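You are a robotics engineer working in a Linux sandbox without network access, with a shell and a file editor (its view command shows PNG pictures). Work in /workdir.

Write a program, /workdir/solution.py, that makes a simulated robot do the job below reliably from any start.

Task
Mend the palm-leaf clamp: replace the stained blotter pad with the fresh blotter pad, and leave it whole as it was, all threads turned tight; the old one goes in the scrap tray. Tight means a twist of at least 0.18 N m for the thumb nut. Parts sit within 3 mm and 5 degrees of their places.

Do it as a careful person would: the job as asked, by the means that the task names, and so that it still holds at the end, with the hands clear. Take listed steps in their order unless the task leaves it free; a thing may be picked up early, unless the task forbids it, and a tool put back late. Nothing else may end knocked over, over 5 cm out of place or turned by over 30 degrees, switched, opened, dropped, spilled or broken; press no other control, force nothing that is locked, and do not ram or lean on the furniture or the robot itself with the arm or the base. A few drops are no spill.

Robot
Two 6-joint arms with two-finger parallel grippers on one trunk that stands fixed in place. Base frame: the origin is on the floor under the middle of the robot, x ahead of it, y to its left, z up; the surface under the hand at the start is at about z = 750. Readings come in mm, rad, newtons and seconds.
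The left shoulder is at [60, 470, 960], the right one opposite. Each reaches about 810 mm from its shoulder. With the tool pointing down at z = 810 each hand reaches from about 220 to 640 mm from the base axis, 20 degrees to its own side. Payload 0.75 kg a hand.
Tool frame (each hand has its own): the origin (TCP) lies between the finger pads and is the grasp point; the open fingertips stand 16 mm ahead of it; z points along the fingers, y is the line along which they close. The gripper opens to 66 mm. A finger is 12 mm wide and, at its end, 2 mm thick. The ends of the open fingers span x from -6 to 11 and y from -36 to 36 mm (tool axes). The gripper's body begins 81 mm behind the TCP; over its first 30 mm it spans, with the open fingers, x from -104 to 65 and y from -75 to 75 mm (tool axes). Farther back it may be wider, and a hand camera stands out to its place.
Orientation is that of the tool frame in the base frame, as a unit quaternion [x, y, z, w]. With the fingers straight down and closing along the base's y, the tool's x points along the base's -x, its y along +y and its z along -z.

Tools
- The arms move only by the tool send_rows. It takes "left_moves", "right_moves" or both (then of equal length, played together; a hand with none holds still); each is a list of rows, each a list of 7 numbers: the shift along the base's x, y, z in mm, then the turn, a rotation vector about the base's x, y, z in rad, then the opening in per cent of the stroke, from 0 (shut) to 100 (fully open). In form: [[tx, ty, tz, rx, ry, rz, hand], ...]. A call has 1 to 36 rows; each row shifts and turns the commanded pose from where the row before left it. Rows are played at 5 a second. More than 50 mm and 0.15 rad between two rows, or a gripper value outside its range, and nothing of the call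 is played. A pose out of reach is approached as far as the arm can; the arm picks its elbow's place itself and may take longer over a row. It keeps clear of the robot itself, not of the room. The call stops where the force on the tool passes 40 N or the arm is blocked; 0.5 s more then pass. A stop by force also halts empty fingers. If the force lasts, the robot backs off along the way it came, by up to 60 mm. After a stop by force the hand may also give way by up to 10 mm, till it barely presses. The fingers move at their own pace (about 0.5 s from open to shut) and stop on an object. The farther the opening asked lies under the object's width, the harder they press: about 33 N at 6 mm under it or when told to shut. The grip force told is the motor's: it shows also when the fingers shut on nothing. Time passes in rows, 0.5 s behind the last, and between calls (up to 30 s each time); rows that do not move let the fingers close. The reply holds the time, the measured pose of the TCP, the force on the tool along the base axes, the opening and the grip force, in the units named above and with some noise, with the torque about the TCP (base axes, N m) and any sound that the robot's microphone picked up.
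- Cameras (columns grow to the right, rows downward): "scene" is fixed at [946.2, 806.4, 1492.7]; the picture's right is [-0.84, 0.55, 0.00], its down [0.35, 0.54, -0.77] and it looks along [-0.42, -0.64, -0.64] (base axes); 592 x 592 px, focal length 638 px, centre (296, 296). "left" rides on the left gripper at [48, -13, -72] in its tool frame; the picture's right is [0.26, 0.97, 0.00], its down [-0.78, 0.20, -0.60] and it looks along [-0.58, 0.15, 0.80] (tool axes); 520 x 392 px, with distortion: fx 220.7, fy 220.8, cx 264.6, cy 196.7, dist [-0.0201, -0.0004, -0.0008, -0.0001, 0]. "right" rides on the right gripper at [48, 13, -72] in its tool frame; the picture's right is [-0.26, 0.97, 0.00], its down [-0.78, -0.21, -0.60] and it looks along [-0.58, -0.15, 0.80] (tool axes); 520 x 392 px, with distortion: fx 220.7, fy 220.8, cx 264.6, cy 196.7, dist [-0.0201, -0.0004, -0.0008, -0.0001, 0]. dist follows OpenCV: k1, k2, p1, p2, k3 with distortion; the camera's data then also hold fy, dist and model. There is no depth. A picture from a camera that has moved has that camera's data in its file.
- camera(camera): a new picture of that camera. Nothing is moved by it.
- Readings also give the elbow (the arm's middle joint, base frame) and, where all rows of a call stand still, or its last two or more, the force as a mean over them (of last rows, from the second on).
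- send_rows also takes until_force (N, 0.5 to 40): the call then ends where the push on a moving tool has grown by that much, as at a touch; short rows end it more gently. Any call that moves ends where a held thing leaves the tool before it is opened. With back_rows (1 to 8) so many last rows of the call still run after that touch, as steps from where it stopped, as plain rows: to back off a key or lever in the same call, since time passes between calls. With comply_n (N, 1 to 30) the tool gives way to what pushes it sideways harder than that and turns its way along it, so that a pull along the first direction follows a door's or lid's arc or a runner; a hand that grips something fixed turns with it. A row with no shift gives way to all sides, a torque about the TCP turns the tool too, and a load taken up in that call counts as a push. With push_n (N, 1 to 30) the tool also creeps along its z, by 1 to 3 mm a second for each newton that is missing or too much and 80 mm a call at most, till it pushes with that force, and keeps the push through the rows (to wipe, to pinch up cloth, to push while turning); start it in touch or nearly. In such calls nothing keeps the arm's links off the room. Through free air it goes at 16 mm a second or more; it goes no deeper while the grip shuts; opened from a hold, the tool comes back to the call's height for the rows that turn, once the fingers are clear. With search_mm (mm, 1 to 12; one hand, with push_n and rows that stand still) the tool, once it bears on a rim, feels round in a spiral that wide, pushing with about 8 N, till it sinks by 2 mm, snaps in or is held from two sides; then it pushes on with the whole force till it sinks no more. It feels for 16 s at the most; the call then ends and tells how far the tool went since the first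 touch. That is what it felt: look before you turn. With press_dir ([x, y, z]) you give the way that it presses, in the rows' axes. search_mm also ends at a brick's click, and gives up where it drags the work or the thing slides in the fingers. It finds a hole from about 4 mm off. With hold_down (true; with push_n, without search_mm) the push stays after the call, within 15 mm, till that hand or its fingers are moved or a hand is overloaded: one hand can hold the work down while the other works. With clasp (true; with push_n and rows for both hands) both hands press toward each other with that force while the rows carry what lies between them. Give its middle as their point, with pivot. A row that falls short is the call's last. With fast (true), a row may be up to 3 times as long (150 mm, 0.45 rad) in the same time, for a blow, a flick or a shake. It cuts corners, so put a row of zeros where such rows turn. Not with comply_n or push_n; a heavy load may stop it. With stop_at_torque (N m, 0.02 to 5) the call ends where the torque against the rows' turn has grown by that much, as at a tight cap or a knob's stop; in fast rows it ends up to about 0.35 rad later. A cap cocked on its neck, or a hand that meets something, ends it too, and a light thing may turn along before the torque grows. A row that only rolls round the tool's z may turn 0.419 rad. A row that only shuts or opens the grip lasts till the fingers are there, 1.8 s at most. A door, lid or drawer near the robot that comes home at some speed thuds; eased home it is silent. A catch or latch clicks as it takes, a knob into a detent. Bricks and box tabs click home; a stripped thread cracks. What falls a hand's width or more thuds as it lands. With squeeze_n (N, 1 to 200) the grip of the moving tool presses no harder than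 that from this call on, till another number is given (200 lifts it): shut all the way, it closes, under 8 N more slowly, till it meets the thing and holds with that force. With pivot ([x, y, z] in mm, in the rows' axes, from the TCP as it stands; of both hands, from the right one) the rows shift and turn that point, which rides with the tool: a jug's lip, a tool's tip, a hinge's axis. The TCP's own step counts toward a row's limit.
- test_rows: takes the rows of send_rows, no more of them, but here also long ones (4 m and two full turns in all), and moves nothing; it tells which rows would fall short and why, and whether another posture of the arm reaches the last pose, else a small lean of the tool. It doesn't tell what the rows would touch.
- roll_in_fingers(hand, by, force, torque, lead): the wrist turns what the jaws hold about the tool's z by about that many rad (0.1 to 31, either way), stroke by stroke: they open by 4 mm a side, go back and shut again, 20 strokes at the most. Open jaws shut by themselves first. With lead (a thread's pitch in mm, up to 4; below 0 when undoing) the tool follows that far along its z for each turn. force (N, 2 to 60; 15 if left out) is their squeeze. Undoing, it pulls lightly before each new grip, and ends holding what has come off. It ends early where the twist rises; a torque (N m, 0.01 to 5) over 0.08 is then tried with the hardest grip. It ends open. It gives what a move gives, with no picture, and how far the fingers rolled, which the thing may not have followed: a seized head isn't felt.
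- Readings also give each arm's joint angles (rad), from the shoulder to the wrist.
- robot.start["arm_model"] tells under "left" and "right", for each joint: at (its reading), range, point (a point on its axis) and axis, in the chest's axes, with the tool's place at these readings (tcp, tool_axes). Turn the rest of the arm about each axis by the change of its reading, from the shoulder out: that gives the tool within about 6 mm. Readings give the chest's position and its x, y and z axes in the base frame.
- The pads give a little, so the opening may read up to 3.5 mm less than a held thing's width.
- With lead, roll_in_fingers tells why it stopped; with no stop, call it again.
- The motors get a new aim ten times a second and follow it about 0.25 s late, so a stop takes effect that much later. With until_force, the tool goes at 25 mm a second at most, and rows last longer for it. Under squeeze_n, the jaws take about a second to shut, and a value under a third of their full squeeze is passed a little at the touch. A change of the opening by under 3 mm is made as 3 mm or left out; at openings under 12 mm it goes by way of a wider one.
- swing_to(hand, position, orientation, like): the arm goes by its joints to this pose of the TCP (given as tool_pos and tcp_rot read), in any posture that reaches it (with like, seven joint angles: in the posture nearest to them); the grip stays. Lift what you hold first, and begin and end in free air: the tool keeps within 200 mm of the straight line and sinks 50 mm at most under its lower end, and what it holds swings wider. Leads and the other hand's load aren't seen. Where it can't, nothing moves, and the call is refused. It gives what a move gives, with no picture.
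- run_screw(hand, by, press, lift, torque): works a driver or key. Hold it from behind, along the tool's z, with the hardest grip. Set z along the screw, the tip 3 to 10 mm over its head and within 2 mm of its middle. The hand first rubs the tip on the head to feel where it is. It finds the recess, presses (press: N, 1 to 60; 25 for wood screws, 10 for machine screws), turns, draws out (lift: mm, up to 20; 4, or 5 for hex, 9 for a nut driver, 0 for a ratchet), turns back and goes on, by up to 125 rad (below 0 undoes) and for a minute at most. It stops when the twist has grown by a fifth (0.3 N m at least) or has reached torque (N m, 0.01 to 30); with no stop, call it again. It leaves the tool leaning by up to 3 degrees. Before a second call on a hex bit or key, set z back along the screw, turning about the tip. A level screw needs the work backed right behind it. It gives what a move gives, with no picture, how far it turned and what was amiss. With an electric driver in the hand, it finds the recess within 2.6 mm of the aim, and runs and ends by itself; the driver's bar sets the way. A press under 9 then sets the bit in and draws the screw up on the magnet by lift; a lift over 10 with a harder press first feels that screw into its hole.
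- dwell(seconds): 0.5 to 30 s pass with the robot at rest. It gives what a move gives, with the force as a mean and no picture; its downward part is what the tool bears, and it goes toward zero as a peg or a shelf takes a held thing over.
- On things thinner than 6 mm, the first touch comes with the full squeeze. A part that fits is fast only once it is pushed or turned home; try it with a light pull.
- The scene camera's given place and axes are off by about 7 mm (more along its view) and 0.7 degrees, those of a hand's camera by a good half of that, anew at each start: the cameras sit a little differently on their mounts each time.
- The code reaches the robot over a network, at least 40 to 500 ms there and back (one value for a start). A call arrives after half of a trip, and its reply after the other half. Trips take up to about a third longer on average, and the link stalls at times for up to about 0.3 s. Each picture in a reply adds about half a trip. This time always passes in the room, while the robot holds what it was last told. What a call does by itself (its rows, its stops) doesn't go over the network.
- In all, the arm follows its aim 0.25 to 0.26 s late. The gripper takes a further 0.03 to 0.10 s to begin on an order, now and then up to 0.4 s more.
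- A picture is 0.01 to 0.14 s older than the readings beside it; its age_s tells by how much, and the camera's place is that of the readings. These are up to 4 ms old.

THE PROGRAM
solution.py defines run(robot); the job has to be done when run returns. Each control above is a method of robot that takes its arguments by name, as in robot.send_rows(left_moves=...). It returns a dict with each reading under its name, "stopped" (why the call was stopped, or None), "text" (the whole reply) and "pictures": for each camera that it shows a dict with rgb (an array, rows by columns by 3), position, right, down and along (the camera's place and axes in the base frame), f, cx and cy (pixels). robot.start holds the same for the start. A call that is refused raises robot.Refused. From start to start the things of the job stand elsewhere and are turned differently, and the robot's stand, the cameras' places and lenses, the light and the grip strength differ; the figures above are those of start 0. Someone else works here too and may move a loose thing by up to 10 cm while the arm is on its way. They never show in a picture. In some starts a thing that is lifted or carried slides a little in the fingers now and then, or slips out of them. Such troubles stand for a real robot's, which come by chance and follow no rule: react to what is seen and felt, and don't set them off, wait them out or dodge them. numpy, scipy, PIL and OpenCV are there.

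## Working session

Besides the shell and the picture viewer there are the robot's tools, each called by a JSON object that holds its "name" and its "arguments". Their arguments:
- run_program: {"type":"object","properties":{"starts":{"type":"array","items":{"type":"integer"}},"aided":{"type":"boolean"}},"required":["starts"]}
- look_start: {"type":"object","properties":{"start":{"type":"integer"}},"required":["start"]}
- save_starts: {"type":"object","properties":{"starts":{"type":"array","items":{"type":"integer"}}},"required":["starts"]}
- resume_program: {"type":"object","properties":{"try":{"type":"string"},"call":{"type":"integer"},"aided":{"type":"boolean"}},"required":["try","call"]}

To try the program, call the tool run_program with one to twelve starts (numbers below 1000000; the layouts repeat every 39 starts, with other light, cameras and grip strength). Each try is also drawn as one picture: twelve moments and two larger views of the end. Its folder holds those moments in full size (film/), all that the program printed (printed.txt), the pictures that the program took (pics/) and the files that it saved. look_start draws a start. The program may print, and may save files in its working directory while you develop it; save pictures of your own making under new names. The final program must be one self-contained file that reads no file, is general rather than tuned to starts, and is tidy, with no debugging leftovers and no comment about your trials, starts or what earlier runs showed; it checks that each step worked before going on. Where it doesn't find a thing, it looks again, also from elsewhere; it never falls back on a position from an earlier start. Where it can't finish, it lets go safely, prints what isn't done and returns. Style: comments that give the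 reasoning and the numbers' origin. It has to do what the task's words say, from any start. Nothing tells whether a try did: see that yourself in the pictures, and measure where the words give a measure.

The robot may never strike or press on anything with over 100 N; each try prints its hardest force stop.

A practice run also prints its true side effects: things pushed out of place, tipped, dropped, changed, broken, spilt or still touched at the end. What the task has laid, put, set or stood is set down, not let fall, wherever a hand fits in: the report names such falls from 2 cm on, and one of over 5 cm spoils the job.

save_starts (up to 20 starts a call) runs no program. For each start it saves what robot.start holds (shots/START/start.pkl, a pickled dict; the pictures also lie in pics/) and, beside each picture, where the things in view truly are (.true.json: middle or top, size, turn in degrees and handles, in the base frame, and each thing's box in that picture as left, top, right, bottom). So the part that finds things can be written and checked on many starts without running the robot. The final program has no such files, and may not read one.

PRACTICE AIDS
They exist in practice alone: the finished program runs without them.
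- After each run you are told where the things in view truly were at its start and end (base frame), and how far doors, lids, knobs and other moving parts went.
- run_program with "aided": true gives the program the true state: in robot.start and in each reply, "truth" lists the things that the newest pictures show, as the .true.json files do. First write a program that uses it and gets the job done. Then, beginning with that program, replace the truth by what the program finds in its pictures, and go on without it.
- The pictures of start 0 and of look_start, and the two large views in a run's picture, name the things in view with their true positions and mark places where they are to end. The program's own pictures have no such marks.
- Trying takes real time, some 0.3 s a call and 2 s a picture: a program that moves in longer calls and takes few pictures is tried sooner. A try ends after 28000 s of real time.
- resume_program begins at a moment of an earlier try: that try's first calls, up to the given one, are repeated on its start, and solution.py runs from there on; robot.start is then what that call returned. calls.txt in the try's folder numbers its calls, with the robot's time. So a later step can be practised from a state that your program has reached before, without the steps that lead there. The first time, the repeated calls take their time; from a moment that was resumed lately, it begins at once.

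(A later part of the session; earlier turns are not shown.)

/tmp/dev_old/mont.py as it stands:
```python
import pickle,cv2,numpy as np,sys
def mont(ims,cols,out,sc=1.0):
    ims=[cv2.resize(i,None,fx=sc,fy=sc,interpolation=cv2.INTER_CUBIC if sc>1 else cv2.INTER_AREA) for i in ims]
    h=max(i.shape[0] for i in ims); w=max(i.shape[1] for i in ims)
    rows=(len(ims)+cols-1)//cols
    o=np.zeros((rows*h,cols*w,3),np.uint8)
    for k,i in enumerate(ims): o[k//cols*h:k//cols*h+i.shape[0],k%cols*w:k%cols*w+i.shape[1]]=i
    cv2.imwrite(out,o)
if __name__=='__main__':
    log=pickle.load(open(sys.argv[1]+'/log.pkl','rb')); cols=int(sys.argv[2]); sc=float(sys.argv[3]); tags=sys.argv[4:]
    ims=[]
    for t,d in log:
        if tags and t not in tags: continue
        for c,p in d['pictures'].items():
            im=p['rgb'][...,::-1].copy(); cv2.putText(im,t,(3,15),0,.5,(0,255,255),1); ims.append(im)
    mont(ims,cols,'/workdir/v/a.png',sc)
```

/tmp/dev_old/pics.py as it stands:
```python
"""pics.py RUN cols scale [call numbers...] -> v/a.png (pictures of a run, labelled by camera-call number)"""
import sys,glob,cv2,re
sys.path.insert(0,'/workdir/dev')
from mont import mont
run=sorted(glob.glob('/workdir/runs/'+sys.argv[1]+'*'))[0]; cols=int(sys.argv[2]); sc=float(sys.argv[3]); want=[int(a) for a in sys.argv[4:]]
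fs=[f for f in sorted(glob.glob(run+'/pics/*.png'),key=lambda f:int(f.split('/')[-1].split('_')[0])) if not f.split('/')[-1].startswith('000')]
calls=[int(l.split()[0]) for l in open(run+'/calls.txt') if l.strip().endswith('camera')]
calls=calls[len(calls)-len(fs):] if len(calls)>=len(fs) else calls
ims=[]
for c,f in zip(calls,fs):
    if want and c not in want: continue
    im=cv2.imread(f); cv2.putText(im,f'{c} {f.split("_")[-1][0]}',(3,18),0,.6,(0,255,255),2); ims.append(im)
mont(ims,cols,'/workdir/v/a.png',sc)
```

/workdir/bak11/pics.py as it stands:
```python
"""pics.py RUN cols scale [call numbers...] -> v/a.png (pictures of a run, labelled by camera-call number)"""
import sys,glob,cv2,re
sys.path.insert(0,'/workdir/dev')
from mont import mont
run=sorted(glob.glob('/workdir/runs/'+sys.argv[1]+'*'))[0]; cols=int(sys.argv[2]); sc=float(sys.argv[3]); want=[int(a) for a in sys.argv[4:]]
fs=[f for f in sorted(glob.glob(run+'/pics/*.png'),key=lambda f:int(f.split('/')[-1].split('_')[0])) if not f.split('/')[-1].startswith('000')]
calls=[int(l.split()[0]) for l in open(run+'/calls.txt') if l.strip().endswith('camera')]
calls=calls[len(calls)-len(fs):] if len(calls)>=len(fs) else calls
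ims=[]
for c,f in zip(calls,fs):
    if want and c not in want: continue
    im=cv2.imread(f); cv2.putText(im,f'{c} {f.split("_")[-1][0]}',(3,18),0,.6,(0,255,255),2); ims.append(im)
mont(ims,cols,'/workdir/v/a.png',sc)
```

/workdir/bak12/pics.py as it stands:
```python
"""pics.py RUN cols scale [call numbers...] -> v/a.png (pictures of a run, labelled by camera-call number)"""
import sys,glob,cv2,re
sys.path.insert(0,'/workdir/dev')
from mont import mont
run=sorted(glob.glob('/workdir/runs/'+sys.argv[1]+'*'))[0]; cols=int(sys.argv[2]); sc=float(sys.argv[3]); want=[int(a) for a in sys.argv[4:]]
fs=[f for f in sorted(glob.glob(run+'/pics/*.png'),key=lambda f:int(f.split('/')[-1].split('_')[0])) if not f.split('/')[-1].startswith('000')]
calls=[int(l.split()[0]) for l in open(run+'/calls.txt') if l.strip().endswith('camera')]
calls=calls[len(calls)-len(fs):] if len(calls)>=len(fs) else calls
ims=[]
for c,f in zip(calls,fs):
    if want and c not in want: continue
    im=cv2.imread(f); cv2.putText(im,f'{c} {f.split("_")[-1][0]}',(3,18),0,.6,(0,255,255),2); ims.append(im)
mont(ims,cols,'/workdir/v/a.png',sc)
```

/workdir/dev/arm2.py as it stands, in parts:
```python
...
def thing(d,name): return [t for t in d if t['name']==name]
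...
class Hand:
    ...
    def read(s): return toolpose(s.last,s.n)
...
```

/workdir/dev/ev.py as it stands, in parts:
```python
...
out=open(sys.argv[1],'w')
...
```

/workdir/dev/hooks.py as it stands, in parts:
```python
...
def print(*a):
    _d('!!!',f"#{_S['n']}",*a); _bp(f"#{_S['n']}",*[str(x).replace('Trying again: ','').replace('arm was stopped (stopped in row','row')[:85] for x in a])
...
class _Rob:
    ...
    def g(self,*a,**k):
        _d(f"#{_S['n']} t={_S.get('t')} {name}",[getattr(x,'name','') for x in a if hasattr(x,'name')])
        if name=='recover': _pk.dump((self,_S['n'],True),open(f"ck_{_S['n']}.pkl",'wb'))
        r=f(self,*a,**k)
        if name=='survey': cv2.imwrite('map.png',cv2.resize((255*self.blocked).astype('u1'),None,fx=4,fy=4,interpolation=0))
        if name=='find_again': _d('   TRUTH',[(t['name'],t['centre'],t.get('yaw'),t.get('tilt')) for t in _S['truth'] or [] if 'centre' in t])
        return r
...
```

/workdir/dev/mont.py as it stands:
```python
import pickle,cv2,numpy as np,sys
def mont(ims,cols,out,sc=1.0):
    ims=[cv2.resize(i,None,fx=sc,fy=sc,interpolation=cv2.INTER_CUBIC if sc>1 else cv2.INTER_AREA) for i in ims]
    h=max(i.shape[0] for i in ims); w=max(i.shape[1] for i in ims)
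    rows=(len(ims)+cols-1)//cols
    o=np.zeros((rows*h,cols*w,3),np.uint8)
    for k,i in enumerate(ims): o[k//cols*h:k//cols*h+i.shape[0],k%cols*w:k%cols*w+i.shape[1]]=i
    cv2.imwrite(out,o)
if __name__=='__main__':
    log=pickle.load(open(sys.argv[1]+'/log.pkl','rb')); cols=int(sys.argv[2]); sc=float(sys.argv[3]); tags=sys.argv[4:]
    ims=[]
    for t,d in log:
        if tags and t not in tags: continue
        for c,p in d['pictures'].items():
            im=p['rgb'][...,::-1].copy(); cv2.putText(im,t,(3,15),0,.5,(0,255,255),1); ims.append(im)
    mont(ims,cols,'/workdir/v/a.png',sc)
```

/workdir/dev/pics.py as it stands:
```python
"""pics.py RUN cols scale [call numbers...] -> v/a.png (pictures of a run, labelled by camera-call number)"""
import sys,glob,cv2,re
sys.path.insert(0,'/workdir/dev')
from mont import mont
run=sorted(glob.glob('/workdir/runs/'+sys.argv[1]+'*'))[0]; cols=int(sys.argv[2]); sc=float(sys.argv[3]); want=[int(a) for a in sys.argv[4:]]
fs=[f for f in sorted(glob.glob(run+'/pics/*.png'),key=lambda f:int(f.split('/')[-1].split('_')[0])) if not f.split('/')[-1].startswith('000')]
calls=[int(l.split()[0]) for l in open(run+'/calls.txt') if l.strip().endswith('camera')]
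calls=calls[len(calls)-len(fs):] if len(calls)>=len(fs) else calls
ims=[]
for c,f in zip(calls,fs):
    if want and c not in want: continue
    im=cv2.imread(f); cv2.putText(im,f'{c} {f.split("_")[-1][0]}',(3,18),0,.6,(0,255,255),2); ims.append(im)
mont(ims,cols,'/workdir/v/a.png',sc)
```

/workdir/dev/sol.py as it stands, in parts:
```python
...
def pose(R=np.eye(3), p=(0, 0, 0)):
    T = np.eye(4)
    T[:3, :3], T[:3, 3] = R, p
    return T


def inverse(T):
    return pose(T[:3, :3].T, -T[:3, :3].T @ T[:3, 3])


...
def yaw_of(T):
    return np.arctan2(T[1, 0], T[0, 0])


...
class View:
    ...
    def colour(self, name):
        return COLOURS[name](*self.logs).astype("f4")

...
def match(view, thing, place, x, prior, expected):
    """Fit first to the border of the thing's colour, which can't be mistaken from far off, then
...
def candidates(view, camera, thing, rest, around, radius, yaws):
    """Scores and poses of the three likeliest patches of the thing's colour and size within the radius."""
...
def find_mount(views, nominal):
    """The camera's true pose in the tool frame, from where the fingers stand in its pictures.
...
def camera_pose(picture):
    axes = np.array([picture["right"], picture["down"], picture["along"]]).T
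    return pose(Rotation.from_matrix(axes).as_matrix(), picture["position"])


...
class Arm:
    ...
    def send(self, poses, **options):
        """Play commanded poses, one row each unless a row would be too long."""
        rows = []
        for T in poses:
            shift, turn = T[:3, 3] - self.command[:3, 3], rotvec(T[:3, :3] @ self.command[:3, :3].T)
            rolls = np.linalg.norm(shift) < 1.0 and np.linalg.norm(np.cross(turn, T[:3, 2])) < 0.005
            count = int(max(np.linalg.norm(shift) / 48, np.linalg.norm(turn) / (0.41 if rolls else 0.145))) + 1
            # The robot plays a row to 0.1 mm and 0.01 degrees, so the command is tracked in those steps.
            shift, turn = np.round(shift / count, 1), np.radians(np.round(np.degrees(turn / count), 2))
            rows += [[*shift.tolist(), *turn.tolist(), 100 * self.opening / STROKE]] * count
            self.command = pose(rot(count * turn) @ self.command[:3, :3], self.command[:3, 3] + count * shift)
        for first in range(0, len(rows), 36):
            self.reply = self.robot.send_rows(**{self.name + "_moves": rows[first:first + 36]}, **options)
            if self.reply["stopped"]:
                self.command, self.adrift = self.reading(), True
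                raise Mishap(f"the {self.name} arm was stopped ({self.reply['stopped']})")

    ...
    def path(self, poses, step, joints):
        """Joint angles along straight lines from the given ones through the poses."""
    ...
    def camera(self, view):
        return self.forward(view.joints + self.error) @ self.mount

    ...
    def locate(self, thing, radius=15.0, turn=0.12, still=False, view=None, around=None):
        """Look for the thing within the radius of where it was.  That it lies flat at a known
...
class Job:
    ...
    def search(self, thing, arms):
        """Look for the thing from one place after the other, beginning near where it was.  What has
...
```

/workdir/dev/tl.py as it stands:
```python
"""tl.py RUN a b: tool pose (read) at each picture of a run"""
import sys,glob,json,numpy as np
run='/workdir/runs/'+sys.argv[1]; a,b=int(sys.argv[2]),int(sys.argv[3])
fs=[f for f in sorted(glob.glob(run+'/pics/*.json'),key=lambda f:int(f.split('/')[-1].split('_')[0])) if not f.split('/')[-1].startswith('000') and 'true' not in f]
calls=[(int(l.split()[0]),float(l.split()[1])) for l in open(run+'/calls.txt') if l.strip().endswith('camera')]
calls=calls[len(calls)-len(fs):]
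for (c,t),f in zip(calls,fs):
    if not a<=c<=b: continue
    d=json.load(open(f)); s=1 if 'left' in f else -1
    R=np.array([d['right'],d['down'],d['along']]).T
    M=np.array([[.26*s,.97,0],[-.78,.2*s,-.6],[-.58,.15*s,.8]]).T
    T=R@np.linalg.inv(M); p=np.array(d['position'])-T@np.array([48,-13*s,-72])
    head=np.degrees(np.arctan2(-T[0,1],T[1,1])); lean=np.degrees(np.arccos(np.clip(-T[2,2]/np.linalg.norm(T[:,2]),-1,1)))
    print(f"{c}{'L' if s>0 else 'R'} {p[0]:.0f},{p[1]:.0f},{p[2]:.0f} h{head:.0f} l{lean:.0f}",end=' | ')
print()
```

View /workdir/v/a.png

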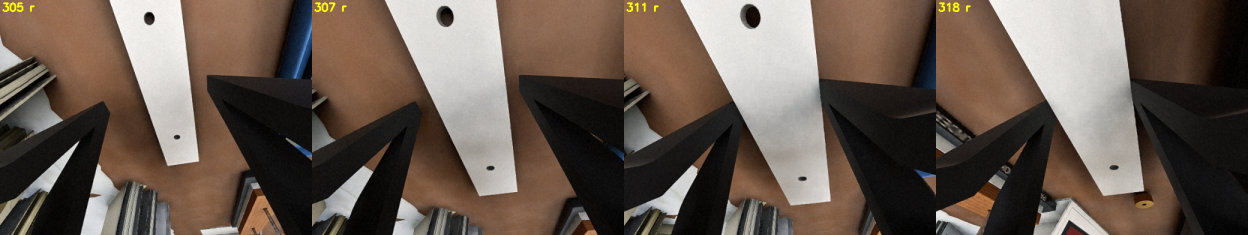

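```bash
cd /workdir && cat > dev/sl.py <<'E'
import sys,glob,re,numpy as np
rows=[]
for p in sys.argv[1:]:
  for f in sorted(glob.glob(f'/workdir/runs/{p}*/dbg.txt')):
    prev=None; ctx=''
    for l in open(f):
        m=re.match(r'#\d+ t=\S+ (\w+)',l)
        if m: ctx=m[1]; k=0
        m=re.match(r'  #(\d+) hold ([a-z ]+) \[.*\] (OK|FAIL) gap (\S+) moved \[(.*?)\] \[(.*?)\] at \[(.*?)\] tilt \[(.*?)\](.*)',l)
        if m:
            k+=1
            if 'nut' in m[2] or (k>1 and ctx=='put_on_posts'): continue
            d=np.array(m[5].split(),float); a=np.array(m[6].split(),float)
            rows.append((abs(a[1]),f.split('/')[-2],m[1],ctx,m[2],m[3],d,a,m[8],m[9][:50]))
print(len(rows)); rows.sort(key=lambda r:-r[0])
for r in rows[:14]: print(*r[1:])
print(); rows.sort(key=lambda r:-np.abs(r[6]).max())
for r in rows[:10]: print(*r[1:])
E
python dev/sl.py 029 030 036 039 041; grep -n "put the fresh pad on" -A32 runs/039_start139/dbg.txt | cut -c1-170 | tail -22
```

```text
999
029_start41 371 set_down pale bundle OK [ 1.1 -0.  -4.3] [-0.1 -6.1  0. ] -0.3 -6.1  true [341.0, 241.0, 806.0] -88.0 6
039_start88 286 set_down stained pad OK [-0.7 -0.1 -3.7] [-0.3  4.5 -0.1] -0.3  4.7  true [381.0, -225.0, 795.0] -90.0 4
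036_start90 460 put_on_posts board OK [ 1.   0.2 -3.2] [-0.2 -4.3 -0.3] -0.  -4.7  true [410.0, 19.0, 859.0] -90.0 5
036_start79 289 take_plate top pad OK [ 0.5  0.  -3.6] [ 0.2 -4.2  0.1]  0.4 -4.5  true [461.0, 115.0, 858.0] -90.0 4
030_start40 299 set_down pale bundle OK [ 0.7 -0.1 -3.4] [-0.1 -4.   0.1] -0.3 -4.   true [292.0, 226.0, 807.0] -90.0 4
030_start41 282 set_down board OK [ 0.7  0.  -3.2] [ 0.3 -4.  -0. ]  0.3 -4.   true [346.0, 246.0, 781.0] -90.0 4
029_start69 287 set_down stained pad OK [-0.6  0.  -2.5] [-0.5  3.9  0.1] -0.1  4.   true [380.0, -178.0, 794.0] -91.0 4
030_start69 225 set_down top pad OK [ 0.6 -0.  -3.6] [-0.1 -3.9  0.1] -0.5 -3.2  true [283.0, 249.0, 798.0] -90.0 3
036_start90 402 put_on_posts pale bundle OK [ 0.6  0.  -3.7] [-0.  -3.9 -0.1]  0.1 -4.   true [409.0, 19.0, 860.0] -90.0 4
039_start146 316 set_down pale bundle OK [ 0.7 -0.  -2.8] [-0.3 -3.9 -0. ] -0.7 -3.4  true [295.0, 272.0, 811.0] -89.0 3
029_start40 512 put_on_posts board OK [ 0.8  0.1 -3.2] [-0.2 -3.8 -0. ]  0.1 -4.3  true [459.0, 117.0, 862.0] -90.0 4
039_start119 422 put_on_posts pale bundle OK [ 0.6 -0.1 -3.6] [-0.  -3.8  0.1]  0.3 -4.   true [509.0, 118.0, 859.0] -90.0 4
039_start119 325 set_down stained pad OK [ 0.4 -0.2 -3.7] [ 0.3 -3.6  0.2]  0.5 -3.9  true [335.0, -53.0, 773.0] -91.0 4
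036_start90 228 set_down board OK [ 0.7 -0.1 -2.7] [-0.1 -3.5 -0. ] -0.3 -3.5  true [254.0, 255.0, 782.0] -90.0 4

036_start79 458 take_plate pale bundle OK [  1.2   0.5 -17.4] [ 0.5 -0.3 -0. ]  0.2 -0.1  true [292.0, 275.0, 782.0] -90.0 0
029_start41 371 set_down pale bundle OK [ 1.1 -0.  -4.3] [-0.1 -6.1  0. ] -0.3 -6.1  true [341.0, 241.0, 806.0] -88.0 6
039_start88 286 set_down stained pad OK [-0.7 -0.1 -3.7] [-0.3  4.5 -0.1] -0.3  4.7  true [381.0, -225.0, 795.0] -90.0 4
036_start90 402 put_on_posts pale bundle OK [ 0.6  0.  -3.7] [-0.  -3.9 -0.1]  0.1 -4.   true [409.0, 19.0, 860.0] -90.0 4
039_start119 325 set_down stained pad OK [ 0.4 -0.2 -3.7] [ 0.3 -3.6  0.2]  0.5 -3.9  true [335.0, -53.0, 773.0] -91.0 4
036_start79 289 take_plate top pad OK [ 0.5  0.  -3.6] [ 0.2 -4.2  0.1]  0.4 -4.5  true [461.0, 115.0, 858.0] -90.0 4
030_start69 225 set_down top pad OK [ 0.6 -0.  -3.6] [-0.1 -3.9  0.1] -0.5 -3.2  true [283.0, 249.0, 798.0] -90.0 3
039_start119 422 put_on_posts pale bundle OK [ 0.6 -0.1 -3.6] [-0.  -3.8  0.1]  0.3 -4.   true [509.0, 118.0, 859.0] -90.0 4
039_start129 409 put_on_posts board OK [ 0.6  0.  -3.6] [-0.2 -3.3  0. ] -0.1 -3.5  true [413.0, 18.0, 860.0] -90.0 4
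030_start40 299 set_down pale bundle OK [ 0.7 -0.1 -3.4] [-0.1 -4.   0.1] -0.3 -4.   true [292.0, 226.0, 807.0] -90.0 4
277-     #297 down r [ 544. -391.  781.] miss [ 0.4 -0.9  0. ] [ 0.2  0.  -0.2] F [-6.2, -2.3, 0.3] r 491
278-  #298 see r fresh pad   [(1.0, 0)] OK [ 544.8 -371.2  750. ] 89.3 true [544.0, -368.0, 755.0] -90.0 0 err [ 0.15 -0.11  0.15 -0.84 -0.29 -3.12] 0.1s
279-     #299 down r [ 545. -391.  771.] miss [-0.5 -0.1 -0.1] [-0.1  0.1  0. ] F [-6.8, -0.9, 0.3] r 491
280-     #300 grip fresh pad gap 49.0 force 32.8 moved [ 0.2 -0.   0.2]
281-     #301 move* r [ 544. -391.  802.] miss [-2.  -0.4 -5.6] [-0.   0.6 -0. ] F [1.6, 0.1, -5.2] r 492
282-  #302 hold fresh pad [(1.0, 0)] OK gap 49.0 moved [1.4 0.  0. ] [-0.2 -0.2 -0.1] at [ 542.4 -370.2  780.4] tilt [ 0.5 -0.2] true [542.0, -368.0, 781.0] -91.0 1
283-#302 t=479.3 put_on_posts ['right', 'fresh pad']
284-     #303 move r [412. -59. 879.] miss [-0.6  0.2 -1.1] [-0.3 -0.   0.2] F [-8.6, -9.7, -1.2] r 555
285-  #304 hold fresh pad [(0.96, 0)] OK gap 49.0 moved [ 0.  0. -0.] [0.1 0.1 0. ] at [411.4 -37.4 861.8] tilt [0.1 0.4] true [410.0, -35.0, 861.0] -90.0 0
286-     #305 down r [412. -59. 869.] miss [ 0.6 -0.8  0.9] [-0.1 -0.1  0.1] F [-7.3, -9.0, -1.2] r 553
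287-     #306 down r [412. -59. 869.] miss [-0.2  0.5 -2.2] [-0.   0.1 -0. ] F [5.3, 5.4, -0.2] r 553
288-     #307 down r [412. -59. 869.] miss [ 0.  -0.3 -1.8] [-0.1 -0.  -0.1] F [4.8, 5.7, 1.0] r 553
289-     #308 down r [412. -59. 869.] miss [-1.2  0.1  0.6] [-0.1 -0.   0.1] F [-2.7, -3.7, -0.3] r 553
290-     #309 down r [412. -59. 869.] miss [ 0.6  0.6 -0.2] [ 0.  -0.   0.1] F [3.0, 4.0, 0.6] r 553
291-     #310 down* r [412. -59. 858.] miss [-1.3  0.   0.7] [-0.1  0.3  0.2] F [-6.7, -8.8, -0.6] r 551
292-  #311 hold fresh pad [(0.99, 0)] OK gap 49.0 moved [-0. -0. -0.] [ 0.  0. -0.] at [410.6 -37.6 842.6] tilt [0.3 0.2] true [409.0, -35.0, 842.0] -90.0 0
293-     #312 move* r [412. -59. 846.] miss [ 0.2 -0.1  0.4] [ 0.1 -0.2  0.2] F [-2.0, -1.7, 2.6] r 548
294-  #313 hold fresh pad [(0.87, 0), (0.87, 1), (0.91, 2)] OK gap 49.0 moved [ 0.1 -0.   0. ] [-0.1 -0.   0. ] at [412.2 -37.6 830.3] tilt [-0.3 -0.1] true [410.0, -35.0
295-     #314 move* r [412. -59. 833.] miss [-1.5 -0.1 -0.1] [0.  0.2 0. ] F [-0.4, -1.3, 1.9] r 547
296-  #315 hold fresh pad [(0.97, 0)] OK gap 49.0 moved [-0.   0.   0.1] [0.2 0.  0. ] at [410.5 -37.7 817.3] tilt [0.4 0. ] true [409.0, -35.0, 817.0] -90.0 0
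297-     #316 move* r [412. -59. 820.] miss [ 0.5 -0.1  1.4] [ 0.1 -0.2  0. ] F [-0.6, 0.6, 2.4] r 545
298-  #317 hold fresh pad [(0.93, 0)] OK gap 49.0 moved [-0.  0. -0.] [-0.1 -0.  -0. ] at [412.5 -37.6 805.8] tilt [-0.3 -0.1] true [410.0, -35.0, 805.0] -90.0 0
```

```bash
cd /workdir && sed -n 318,380p runs/040_start1002/calls.txt | tr '\n' ';' | sed 's/send_rows/R/g; s/camera/C/g'; python dev/pics.py 040_start1002 3 0.7 310 316 320 322 362 376
```

```text
318 510.5 s R;319 515.6 s R;320 515.7 s C;321 520.2 s R;322 520.3 s C;323 523.3 s R;324 525.9 s R;325 528.5 s R;326 529.3 s R;327 530.0 s R;328 532.0 s R;329 532.8 s R;330 533.6 s R;331 535.6 s R;332 536.4 s R;333 537.2 s swing_to;334 541.4 s R;335 541.5 s C;336 546.0 s R;337 546.1 s C;338 549.2 s R;339 551.8 s R;340 554.4 s R;341 557.0 s R;342 557.8 s R;343 558.5 s R;344 560.5 s R;345 562.5 s R;346 562.6 s C;347 565.5 s R;348 568.1 s R;349 570.7 s R;350 571.5 s R;351 572.3 s R;352 574.3 s R;353 578.3 s R;354 578.4 s C;355 582.9 s R;356 583.0 s C;357 586.0 s R;358 588.5 s R;359 591.1 s R;360 593.7 s R;361 596.3 s R;362 596.4 s C;363 599.4 s R;364 602.1 s R;365 604.6 s R;366 605.4 s R;367 606.2 s R;368 608.2 s R;369 610.1 s R;370 610.2 s C;371 613.2 s R;372 615.8 s R;373 618.4 s R;374 621.0 s R;375 623.6 s R;376 623.7 s C;377 626.7 s R;378 629.3 s R;379 631.8 s R;380 634.5 s R;
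```

View /workdir/v/a.png

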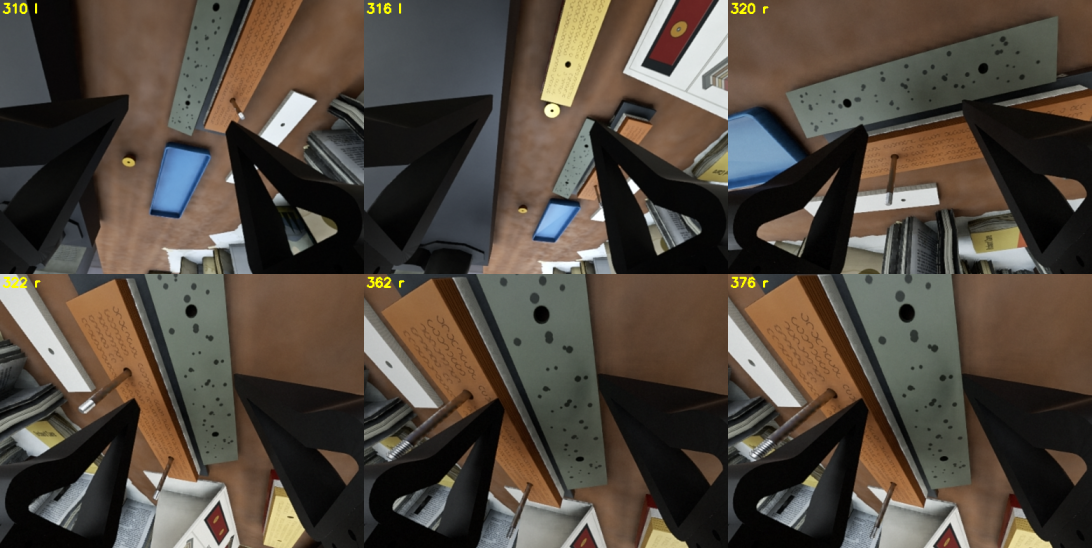

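```bash
cd /workdir
cat dev/lg.sh; dev/lg.sh 041_start1002 207 216 190; echo ...; dev/lg.sh 041_start1002 422 430 190; echo; dev/lg.sh 041_start1012 684 700 190; echo;  dev/lg.sh 041_start1001 268 284 190
```

```text
#!/bin/bash
# lg.sh RUN FROM TO [width]: the log between two calls, shortened
awk -v a=$2 -v b=$3 '{ if (match($0,/#[0-9]+/)) n=substr($0,RSTART+1,RLENGTH-1)+0; if (n>=a && n<=b) print }' /workdir/runs/$1/dbg.txt | sed -E 's/\[(\([^]]{0,24}\))[^]]{20,}\]/[\1..]/; s/ err \[.*//; s/  +/ /g; s/\[ /[/g; s/TRUTH.*/TRUTH/' | grep -av -E ' (recover|empty_hands|look_round) \[\]' | cut -c1-${4:-150}
 #209 move r [265. -250. 816.] miss [1.2 0.1 -0.4] [-0.1 -0.4 -0.1] F [-0.7, -0.4, -5.2] r 306
 #211 see r right nut [(1.0, 0)] OK [266.2 -250.1 749.3] -0.0 true [259.0, -253.0, 758.0] -176.0 0
=== #211 t=304.8 STEP take the board off
#211 t=304.8 take_plate ['left', 'board']
 #212 move r [230. -330. 990.] miss [-1.8 0.5 3.2] [0.4 -0.4 0. ] F [5.2, 4.2, 1.4] r 318
 #213 move l [419. 36. 903.] miss [3.1 -1. 16.2] [-1.1 -0.9 0.2] F [0.5, 0.5, 3.1] r 580
!!! #213 Trying again: the left hand doesn't get where it is sent.
 #216 move l [419. 39. 976.] miss [-0.4 -0.4 -2. ] [0.3 0.5 0. ] F [0.9, -1.1, -3.8] r 595
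#216 t=318.1 take_plate ['left', 'board']
...
 #422 see l fresh pad [(1.0, 0)] OK [275.8 -91.8 750. ] 90.1 true [269.0, -90.0, 755.0] 90.0 0
 #423 down l [276. -72. 771.] miss [-0. -0.1 -0.2] [-0. 0.1 -0.3] F [2.4, -6.1, 0.3] r 583
 #424 grip fresh pad gap 49.1 force 32.9 moved [0. 0.2 -1. ]
 #425 move* l [276. -72. 808.] miss [-0.8 2.4 -8.6] [0.9 0.4 0.1] F [1.7, -3.4, -5.7] r 584
 #426 hold fresh pad [(1.0, 0)] OK gap 49.1 moved [0.5 -0.1 -0.2] [0.1 0.1 -0.1] at [274.8 -88.7 784.1] tilt [0.5 -0.8] true [268.0, -88.0, 784.0] 90.0 1
#426 t=715.0 put_on_posts ['left', 'fresh pad']
 #427 move l [418. 32. 878.] miss [1.7 2.8 -13.6] [0.8 0.2 -0.1] F [12.7, -14.2, -0.6] r 577
!!! #427 Trying again: the left hand doesn't get where it is sent.
 #429 move* l [420. 34. 894.] miss [1.5 0.2 -5. ] [0.7 0.1 -0.3] F [0.4, -1.0, -5.1] r 582
#429 t=721.1 set_down ['left']
 #430 move l [421. 35. 899.] miss [1.8 0. 2.4] [0.1 -0.4 -0.2] F [-3.8, 4.1, -4.1] r 586

 #684 see l right nut [(1.0, 0)] OK [339.3 107.4 750.8] -2.5 true [332.0, 115.0, 758.0] -157.0 0
 #685 down l [339. 111. 774.] miss [-0.4 0.4 -0.3] [0. -0.1 -0.1] F [-1.3, -0.1, 0.4] r 400
 #686 see l right nut [(1.0, 0)] OK [339. 107.6 750.8] -2.5 true [332.0, 115.0, 758.0] -157.0 0
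 #687 grip right nut gap 25.1 force 28.5 moved [-0.1 -0.3 0.2]
 #688 move* l [339. 112. 804.] miss [0.7 -0.7 0.3] [0.2 0. -0.4] F [-0.8, -0.2, -5.8] r 400
 #689 hold right nut [(1.0, 0)] OK gap 25.1 moved [0. 0.5 0. ] [-0. -0. 0.] at [339.5 107.4 789.3] tilt [0. -0.2] true [334.0, 114.0, 789.0] -158.0 0
 #690 move l [513. 42. 886.] miss [-1.1 1.8 -3.7] [0.5 0.3 0.2] F [-6.4, 8.1, -0.2] r 585
 #691 hold right nut [(1.0, 0)] OK gap 25.1 moved [-0. -0.4 -0.2] [-0. 0.1 -0. ] at [516.1 44.6 867.3] tilt [0.3 -0.2] true [509.0, 52.0, 866.0] -65.0 1
 #692 down l [513. 42. 871.] miss [-0.2 0.5 -1.4] [0.2 0. 0.3] F [-8.9, 11.5, -1.5] r 582
 #693 down* l [513. 42. 863.] miss [0.8 -1.2 4.7] [-0.2 -0.4 -0.1] F [4.0, -5.8, 4.9] r 581
 STOP 694 stopped in row 10 (left hand): the force on the tool passed its limit at 40 N (the reading
!!! #694 Trying again: the left arm was stopped (stopped in row 10 (left hand): the force on the tool passed its limit at 40 N (the readings are from after the stop); the commanded pose is n
 #697 move l [515. 46. 926.] miss [4.7 -2.2 14.6] [-0.5 -1.4 -0.2] F [0.7, 0.1, -5.2] r 571
#697 t=1147.3 find_again ['right nut']
 #698 see l right nut askew [(1.0, 18), (1.0, 17)] OK [517. 42.6 842.4] 33.4 true [510.0, 50.0, 850.0] -121.0 0
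 #699 move l [520. 44. 951.] miss [5.5 -1.1 16.6] [-0.6 -1.9 0.1] F [-0.8, 0.5, -4.2] r 578

 #268 down l [458. 50. 864.] miss [-0. 0.2 -1.3] [0.1 0. 0. ] F [-1.0, 0.9, 0.2] r 577
 #269 see l right nut [(1.0, 0)] OK [457.8 48.9 841.9] 89.9 true [460.0, 50.0, 850.0] 110.0 0
 #270 grip right nut gap 25.1 force 29.3 moved [-0.2 -0.2 -0. ]
 #271 sweep [0.2 0.6 1.8] [0.1 0.3 -0.3] F [-9.5, 11.5, -0.5] Mz -0.03 gap 25.1
 SOUND 272 heard: thud
 #273 sweep [-0.1 -1.5 1.4] [-0.2 -0.1 -0.2] F [-10.7, 10.2, 1.4] Mz 0.0 gap 50.2
 #274 see l right nut [(0.11, 0)] FAIL [457.8 48.9 841.9] 89.9 true [301.0, 129.0, 758.0] 157.0 0
 #275 see l right nut [(0.5, 1), (0.36, 0)] FAIL [457.8 48.9 841.9] 89.9 true [301.0, 129.0, 758.0] 157.0 0
!!! #275 Trying again: the right nut isn't where it was.
 #278 move l [459. 48. 926.] miss [-0.1 0.2 0.3] [-0.1 0.3 -0. ] F [-10.5, 10.2, -2.5] r 593
#278 t=435.9 find_again ['right nut']
 #279 see l right nut askew [(0.29, 0), (0.28, 0)] FAIL [457.8 48.9 841.9] 89.9 true [301.0, 129.0, 758.0] 157.0 0
 #280 move l [349. 119. 950.] miss [1.6 0.1 0.2] [0.1 0.1 -0. ] F [7.1, -9.7, 0.1] r 492
 #281 see l right nut askew [(0.56, 0), (0.54, 5)] FAIL [457.8 48.9 841.9] 89.9 true [301.0, 129.0, 758.0] 157.0 0
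 #282 move l [349. 49. 950.] miss [0.1 -1.1 1.3] [0. -0.1 -0.1] F [-6.0, 8.7, -2.6] r 544
 #283 see l right nut askew [(0.87, 2), (0.81, 0)] FAIL [457.8 48.9 841.9] 89.9 true [301.0, 129.0, 758.0] 157.0 0
#283 t=448.6 search ['right nut']
 #284 move l [345. -0. 950.] miss [-0.5 1.4 -1.3] [0.3 0.2 -0.1] F [-5.0, 9.4, -0.7] r 581
```

```bash
cd /workdir && cat > dev/un.py <<'E'
"""un.py PREFIX..: per unscrewing: strokes, true cumulative turn at each sighting, pulls, thuds"""
import sys,glob,re,numpy as np
n=0;th=0;rows=[]
for p in sys.argv[1:]:
  for f in sorted(glob.glob(f'/workdir/runs/{p}*/dbg.txt')):
    t=open(f).read()
    for part in t.split('STEP ')[1:]:
        if not re.match(r'take the \w+ nut off',part): continue
        part=re.split(r' set_down | recover ',part)[0]
        yaw=-90;cum=0;out=[];k=0
        for l in part.split('\n'):
            m=re.search(r'see . \w+ nut.*OK.*true \[(.*)\] (\S+) (\d+) err',l)
            if m:
                y=float(m[2]); d=(y-yaw+60)%360-60; cum+=d; yaw=y; z=m[1].split(',')[2]
                if d>20: out.append(f'{cum/360:.2f}/{z.strip()[1:3]}'+('t'+m[3] if m[3]!='0' else ''))
            if 'sweep' in l and float(l.split('gap')[1])<30: k+=1
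            if 'pull' in l: out.append(f'P{k}'+('+' if 'True' in l else '-'))
            if 'thud' in l: out.append('THUD'); th+=1
        n+=1; rows.append((f.split('/')[-2],part[9:14],k,out[-6:]))
print(n,'unscrewings',th,'thuds')
for r in rows:
    if len(sys.argv)<3 or 'THUD' in r[3] or sum(x[0]=='P' for x in r[3])!=1: print(*r[:3],*r[3])
E
python dev/un.py 039; python dev/un.py 029 030 036 041
```

```text
24 unscrewings 0 thuds
039_start108 left  12 3.48/48 3.98/49 4.44/49 4.94/50 5.44/50 P12+
039_start108 right 12 3.48/48 3.97/49 4.44/49 4.94/50 5.44/50 P12+
039_start117 left  12 3.44/48 3.93/49 4.43/49 4.93/50 5.43/50 P12+
039_start117 right 24 4.79/50 5.04/50 5.29/50 5.54/50 5.79/50 P24+
039_start118 left  12 3.44/48 3.94/49 4.43/49 4.93/50 5.43/50 P12+
039_start118 right 24 4.76/49 5.01/50 5.27/50 5.52/50 5.79/50 P24+
039_start119 left  12 3.48/48 3.98/49 4.48/49 4.94/50 5.44/50 P12+
039_start119 right 24 4.69/49 4.94/50 5.19/50 5.44/50 5.69/50 P24+
039_start121 left  12 3.44/48 3.94/49 4.44/49 4.93/50 5.43/50 P12+
039_start121 right 12 3.44/48 3.94/49 4.44/49 4.94/50 5.43/50 P12+
039_start128 left  12 3.44/48 3.94/49 4.44/49 4.94/50 5.44/50 P12+
039_start128 right 24 4.71/49 4.95/50 5.21/50 5.46/50 5.71/50 P24+
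039_start129 left  12 3.44/48 3.94/49 4.44/49 4.93/50 5.43/50 P12+
039_start129 right 12 3.52/48 4.02/49 4.52/49 5.02/50 5.53/50 P12+
039_start131 left  12 3.48/48 3.94/49 4.44/49 4.94/50 5.43/50 P12+
039_start131 right 24 4.80/50 5.05/50 5.30/50 5.55/50 5.80/50 P24+
039_start139 left  12 3.44/48 3.94/49 4.44/49 4.94/50 5.44/50 P12+
039_start139 right 12 3.50/48 4.00/49 4.50/49 5.00/50 5.50/50 P12+
039_start146 left  12 3.44/48 3.94/49 4.44/49 4.94/50 5.44/50 P12+
039_start146 right 12 3.48/48 3.96/49 4.44/49 4.94/50 5.44/50 P12+
039_start149 left  12 3.48/48 3.95/49 4.44/49 4.94/50 5.44/50 P12+
039_start149 right 12 3.49/48 3.99/49 4.48/49 4.98/50 5.45/50 P12+
039_start88 left  12 3.48/48 3.97/49 4.47/49 4.94/50 5.44/50 P12+
039_start88 right 12 3.49/48 3.98/49 4.48/49 4.98/50 5.47/50 P12+
83 unscrewings 1 thuds
036_start100 left  0
041_start1001 right 23 4.56/49 4.80/50 5.05/50 5.31/50 5.56/50 THUD
```

```bash
cd /workdir && python dev/un.py 027 | cut -c1-110; python dev/un.py 025 | cut -c1-110
```

```text
20 unscrewings 0 thuds
027_start0 left  12 3.44/48 3.94/49 4.44/49 4.94/50 5.44/50 P12+
027_start0 right 24 4.79/50 5.04/50 5.29/50 5.54/50 5.79/50 P24+
027_start1 left  12 3.43/48 3.93/49 4.43/49 4.93/50 5.43/50 P12+
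027_start1 right 24 4.77/50 5.04/50 5.30/50 5.56/50 5.81/50 P24+
027_start11 left  12 3.48/48 3.98/49 4.45/49 4.94/50 5.44/50 P12+
027_start11 right 24 4.70/49 4.95/50 5.20/50 5.45/50 5.70/50 P24+
027_start12 left  12 3.48/48 3.94/49 4.44/49 4.94/50 5.44/50 P12+
027_start12 right 12 3.51/48 4.01/49 4.51/49 5.01/50 5.52/50 P12+
027_start14 left  12 3.44/48 3.94/49 4.43/49 4.93/50 5.43/50 P12+
027_start14 right 24 4.80/50 5.05/50 5.30/50 5.55/50 5.80/50 P24+
027_start22 left  12 3.44/48 3.94/49 4.44/49 4.94/50 5.44/50 P12+
027_start22 right 12 3.52/48 4.02/49 4.52/49 5.03/50 5.56/50 P12+
027_start29 left  12 3.49/48 3.98/49 4.48/49 4.98/50 5.47/50 P12+
027_start29 right 12 3.46/48 3.94/49 4.44/49 4.94/50 5.44/50 P12+
027_start30 left  12 3.49/48 3.99/49 4.48/49 4.98/50 5.48/50 P12+
027_start30 right 12 3.44/48 3.94/49 4.44/49 4.94/50 5.44/50 P12+
027_start4 left  12 3.49/48 3.98/49 4.48/49 4.98/50 5.47/50 P12+
027_start4 right 12 3.44/48 3.94/49 4.44/49 4.94/50 5.44/50 P12+
027_start9 left  12 3.44/48 3.94/49 4.44/49 4.94/50 5.44/50 P12+
027_start9 right 24 4.69/49 4.94/50 5.19/50 5.44/50 5.69/50 P24+
15 unscrewings 0 thuds
025_start0 left  12 3.44/48 3.94/49 4.44/49 4.94/50 5.44/50 P12+
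025_start1 left  12 3.48/48 3.98/49 4.47/49 4.95/50 5.44/50 P12+
025_start1 right 24 4.81/50 5.06/50 5.31/50 5.56/50 5.81/50 P24+
025_start11 left  12 3.48/48 3.97/49 4.44/49 4.94/50 5.44/50 P12+
025_start11 right 24 4.70/49 4.95/50 5.20/50 5.45/50 5.70/50 P24+
025_start14 left  12 3.48/48 3.98/49 4.47/49 4.95/50 5.44/50 P12+
025_start14 right 24 4.80/50 5.05/50 5.30/50 5.55/50 5.80/50 P24+
025_start16 left  12 3.44/48 3.94/49 4.44/49 4.93/50 5.43/50 P12+
025_start16 right 12 3.51/48 4.01/49 4.52/49 5.02/50 5.52/50 P12+
025_start2 left  12 3.44/48 3.94/49 4.44/49 4.94/50 5.44/50 P12+
025_start2 right 24 4.82/50 5.07/50 5.32/50 5.57/50 5.82/50 P24+
025_start22 left  12 3.44/48 3.94/49 4.44/49 4.94/50 5.44/50 P12+
025_start22 right 12 3.51/48 4.01/49 4.51/49 5.01/50 5.51/50 P12+
025_start30 left  12 3.49/48 3.99/49 4.49/49 4.98/50 5.48/50 P12+
025_start30 right 12 3.47/48 3.94/49 4.44/49 4.94/50 5.44/50 P12+
```

```bash
cd /workdir && cat > dev/off.py <<'E'
"""Offline replay on a final-build run's pictures: from off import *; job,V=load(RUN); V(call) -> (arm,view)"""
import sys,glob,json,pickle,types,numpy as np,cv2
sys.path.insert(0,'/workdir/dev')
import sol as S
np.set_printoptions(precision=2,suppress=True,linewidth=200)
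def load(run):
    start=pickle.load(open(f"/workdir/shots/{run.split('start')[1]}/start.pkl",'rb')); run='/workdir/runs/'+run
    fs=[f for f in sorted(glob.glob(run+'/pics/*.json'),key=lambda f:int(f.split('/')[-1].split('_')[0])) if not f.split('/')[-1].startswith('000') and 'true' not in f]
    calls=[int(l.split()[0]) for l in open(run+'/calls.txt') if l.strip().endswith('camera')]
    F=dict(zip(calls,fs)); job=S.Job(types.SimpleNamespace(start=start,Refused=KeyError))
    def V(c,gap=66.):
        d=json.load(open(F[c])); d['rgb']=cv2.imread(F[c][:-4]+'png')[...,::-1]; arm=job.arms['right' in F[c]]
        T=S.camera_pose(d)@S.inverse(arm.given_mount); q=arm.path([T],np.inf,arm.zero)[-1]
        arm.reply=dict(arm.reply); arm.reply.update({arm.name+'_joint angles':np.insert(q,2,0),arm.name+'_finger_gap':gap,arm.name+'_tool_pos':T[:3,3],arm.name+'_tcp_rot':S.Rotation.from_matrix(T[:3,:3]).as_quat()})
        return arm,arm.view(d)
    for arm,cs in zip(job.arms,((2,4,6),(8,10,12))):
        arm.mount=S.find_mount([arm.view(start['pictures'][arm.name])]+[V(c)[1] for c in cs],arm.given_mount)
    return job,V
_m=S.match; M=[]
def match(view,thing,place,x,prior,expected):
    r=_m(view,thing,place,x,prior,expected); M.append((round(float(r[2]),2),int(r[0]@prior@r[0]))); return r
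S.match=match
def see(V,c,thing,*a,gap=66.,quiet=False,**k):
    arm,view=V(c,gap); M.clear(); ok=arm.locate(thing,*a,view=view,**k)
    if not quiet: print(c,arm.name,thing.name,ok,M[:6],None if thing.pose is None else (thing.pose[:3,3],round(np.degrees(S.yaw_of(thing.pose)),1)),np.degrees(arm.error))
    return ok
E
python dev/tl.py 040_start1001 13 40;  python dev/tl.py 040_start1001 325 386; python dev/tl.py 040_start1013 345 480
```

```text
14L 330,132,1039 h0 l15 | 16L 399,138,955 h-2 l2 | 18L 390,142,914 h-66 l3 | 20L 460,142,909 h-91 l3 | 22L 331,132,1037 h-3 l17 | 24L 233,61,1034 h-2 l3 | 26L 233,288,1037 h-2 l3 | 29R 329,-22,1040 h-0 l15 | 31R 232,-56,1039 h1 l2 | 33R 332,-128,1038 h2 l17 | 35R 332,-127,1036 h2 l17 | 37R 332,-128,1038 h2 l17 | 
326L 462,133,815 h-94 l3 | 330L 461,134,869 h-93 l3 | 332L 310,-51,786 h-93 l3 | 338L 313,-52,808 h-93 l3 | 341R 309,-90,820 h93 l2 | 343R 313,-88,777 h93 l2 | 347R 312,-88,802 h93 l2 | 349R 325,-218,812 h93 l2 | 351R 429,-210,813 h91 l2 | 354R 427,-209,795 h91 l2 | 359R 427,-213,818 h92 l2 | 361R 559,-351,823 h96 l2 | 363R 559,-347,781 h96 l2 | 367R 558,-347,797 h96 l2 | 369R 307,-91,792 h93 l1 | 375R 307,-91,813 h93 l2 | 378L 463,136,895 h-93 l3 | 380L 461,133,866 h-94 l3 | 382L 461,135,864 h-93 l3 | 384L 313,-52,824 h-93 l3 | 385L 313,-52,823 h-93 l3 | 
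346L 462,82,855 h-90 l1 | 350L 459,81,875 h-90 l1 | 352L 295,283,800 h-90 l1 | 358L 294,288,817 h-90 l2 | 360L 462,83,882 h-90 l1 | 366L 462,81,842 h-90 l1 | 370L 460,82,871 h-90 l1 | 372L 296,287,815 h-91 l1 | 378L 297,288,836 h-91 l4 | 380L 463,84,872 h-89 l2 | 384L 462,81,831 h-90 l1 | 388L 459,81,872 h-90 l1 | 390L 298,289,824 h-91 l2 | 396L 295,288,842 h-91 l2 | 398L 462,80,864 h-90 l1 | 402L 461,80,819 h-90 l1 | 406L 459,81,869 h-89 l1 | 408L 310,-54,795 h-90 l1 | 414L 313,-51,809 h-90 l1 | 417R 310,-92,820 h88 l3 | 420R 317,-89,779 h88 l2 | 424R 316,-91,802 h88 l3 | 426R 328,-297,811 h88 l2 | 428R 429,-300,811 h87 l2 | 430R 431,-299,796 h87 l2 | 435R 430,-297,813 h89 l2 | 437R 558,-213,820 h77 l3 | 439R 564,-208,779 h77 l3 | 444R 564,-207,871 h78 l3 | 446R 311,-99,794 h88 l2 | 452R 309,-95,812 h88 l3 | 455L 462,81,897 h-90 l1 | 457L 462,81,872 h-90 l2 | 459L 312,-54,829 h-90 l1 | 461L 282,-55,820 h-90 l1 | 462L 282,-55,820 h-90 l1 | 468R 239,-59,824 h87 l2 | 470R 245,-60,779 h87 l2 | 475R 246,-56,800 h87 l2 | 477R 315,-60,799 h88 l2 | 
```

```bash
cd /workdir && cat > /tmp/a.py <<'E'
import sys; sys.path.insert(0,'/workdir/dev')
from off import *
job,V=load('040_start1001'); C=job.clamp
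see(V,14,C,250,np.pi/2,around=np.array([460,120.]))
see(V,16,C,60,.2); see(V,18,C,60,.2,still=True); see(V,20,C,60,.2,still=True)
for c in (29,31,33): see(V,c,C,80,.25,still=True)
C.nuts.clear(); del C.plates[2:]
see(V,375,job.fresh,130,.3,around=np.array([307,-70.]))
P=job.fresh.pose
for c in (378,380,382): see(V,c,C)
see(V,384,job.fresh); job.fresh.pose=P
arm,view=V(384)
print([(round(s,2),g[:2,3],round(np.degrees(S.yaw_of(g)))) for s,g in S.candidates(view,arm.camera(view),job.fresh,750,P[:2,3],130,np.pi/2+.06*np.arange(-26,27))])
see(V,385,job.fresh,130,np.pi/2)
im=np.hstack([view.rgb[...,::-1],np.dstack([255*view.colour('white')*view.clear]*3)]); cv2.imwrite('/workdir/v/a.png',im)
r,b,v=view.logs
for n,(y,x) in dict(pad=(100,270),table=(150,120),stained=(250,325)).items(): print(n,view.rgb[y,x],r[y,x],b[y,x],v[y,x])
E
python /tmp/a.py
```

```text
14 left clamp True [(1.0, 3)] (array([458.55, 106.2 , 750.  ]), np.float64(89.1)) [-0.96  0.47 -1.37  2.7   1.4   0.41]
16 left clamp True [(0.96, 0)] (array([459.04, 108.4 , 750.  ]), np.float64(89.3)) [-0.97  0.36 -1.34  2.76  1.67  0.54]
18 left clamp True [(1.0, 4)] (array([459.03, 107.48, 750.  ]), np.float64(88.3)) [-0.89  0.55 -1.66  2.82  1.83 -0.43]
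20 left clamp True [(1.0, 2)] (array([459.1 , 110.58, 750.  ]), np.float64(89.8)) [-0.82  0.35 -1.39  2.79  1.86  1.27]
29 right clamp True [(0.94, 4)] (array([459.7 , 111.61, 749.99]), np.float64(89.8)) [-0.68 -0.49  0.03  1.92  1.09  0.76]
31 right clamp True [(0.99, 0)] (array([459.88, 111.7 , 749.99]), np.float64(89.9)) [-0.68 -0.28 -0.44  1.88  1.38  0.64]
33 right clamp True [(1.0, 0)] (array([459.9 , 111.78, 749.99]), np.float64(89.9)) [-0.77 -0.37 -0.32  1.96  1.3   0.53]Traceback (most recent call last):
  File "/tmp/a.py", line 8, in <module>
    see(V,375,job.fresh,130,.3,around=np.array([307,-70.]))
    ~~~^^^^^^^^^^^^^^^^^^^^^^^^^^^^^^^^^^^^^^^^^^^^^^^^^^^^
  File "/workdir/dev/off.py", line 24, in see
    arm,view=V(c,gap); M.clear(); ok=arm.locate(thing,*a,view=view,**k)
                                     ~~~~~~~~~~^^^^^^^^^^^^^^^^^^^^^^^^
  File "/workdir/dev/sol.py", line 1079, in locate
    twin = thing.twin and np.all(np.abs(thing.twin.middle() - middle) < (20, 20, 0.7 * thing.height))
                                        ~~~~~~~~~~~~~~~~~^^
  File "/workdir/dev/sol.py", line 238, in middle
    return apply(self.pose, (0, 0, self.height / 2))
  File "/workdir/dev/sol.py", line 75, in apply
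    return np.asarray(points, float) @ T[:3, :3].T + T[:3, 3]
                                       ~^^^^^^^^
TypeError: 'NoneType' object is not subscriptable
```

View /workdir/v/a.png

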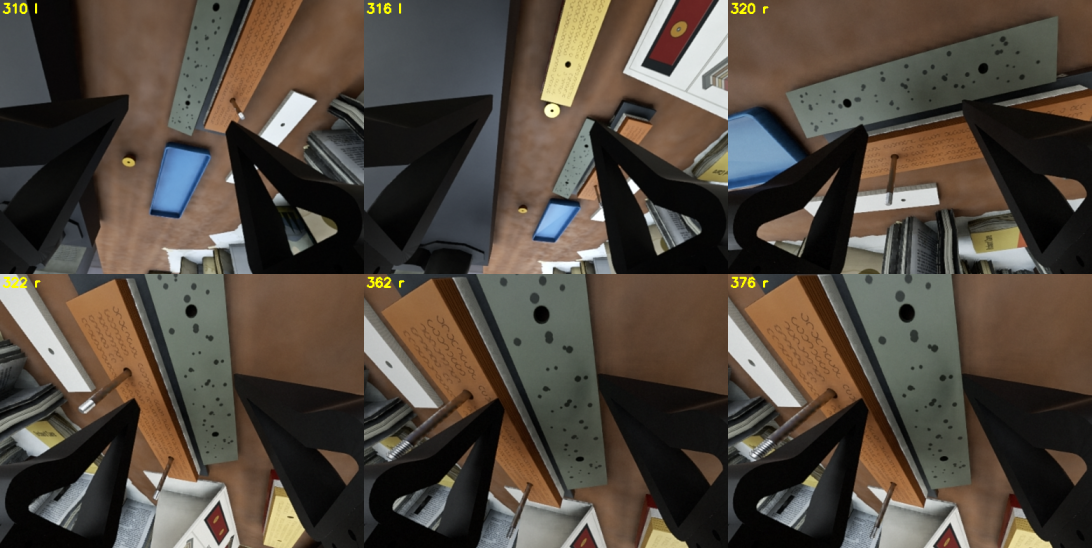

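```bash
cd /workdir && sed -i 's/^C.nuts.clear(); del C.plates\[2:\]/C.place_parts(); C.nuts.clear(); del C.plates[2:]/' /tmp/a.py && python /tmp/a.py 2>&1 | tail -11 | sed 's/np.float64//g; s/array//g'
```

```text
33 right clamp True [(1.0, 0)] (([459.9 , 111.78, 749.99]), (89.9)) [-0.77 -0.37 -0.32  1.96  1.3   0.53]
375 right fresh pad True [(1.0, 2)] (([307.88, -71.59, 750.01]), (89.7)) [-0.9  -0.28 -0.13  2.13  0.83  0.45]
378 left clamp True [(0.96, 1)] (([459.9 , 111.32, 750.02]), (90.4)) [-0.78  0.46 -1.48  2.78  1.86  1.65]
380 left clamp True [(0.98, 0)] (([460.56, 111.6 , 750.01]), (90.5)) [-0.78  0.54 -1.58  2.8   1.88  1.71]
382 left clamp True [(0.97, 0)] (([460.78, 111.4 , 750.01]), (90.5)) [-0.79  0.59 -1.63  2.83  1.88  1.71]
384 left fresh pad False [(0.69, 1), (0.69, 1)] (([307.88, -71.59, 750.01]), (89.7)) [-0.79  0.59 -1.63  2.83  1.88  1.71]
[((1.26), ([305.88, -71.59]), 90), ((0.96), ([ 425.88, -197.59]), 90), ((0.74), ([ 305.88, -161.59]), 90)]
385 left fresh pad True [(0.71, 1), (0.95, 0)] (([ 425.09, -196.75,  750.  ]), (89.0)) [-0.81  0.64 -1.66  2.88  1.93  1.69]
pad [215. 218. 216.] -0.01135397 -0.008728981 5.421974
table [19. 15. 11.] 0.17113113 -0.17857409 3.2278273
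stained [ 64. 102. 153.] -0.40462446 0.37107038 4.710797
```

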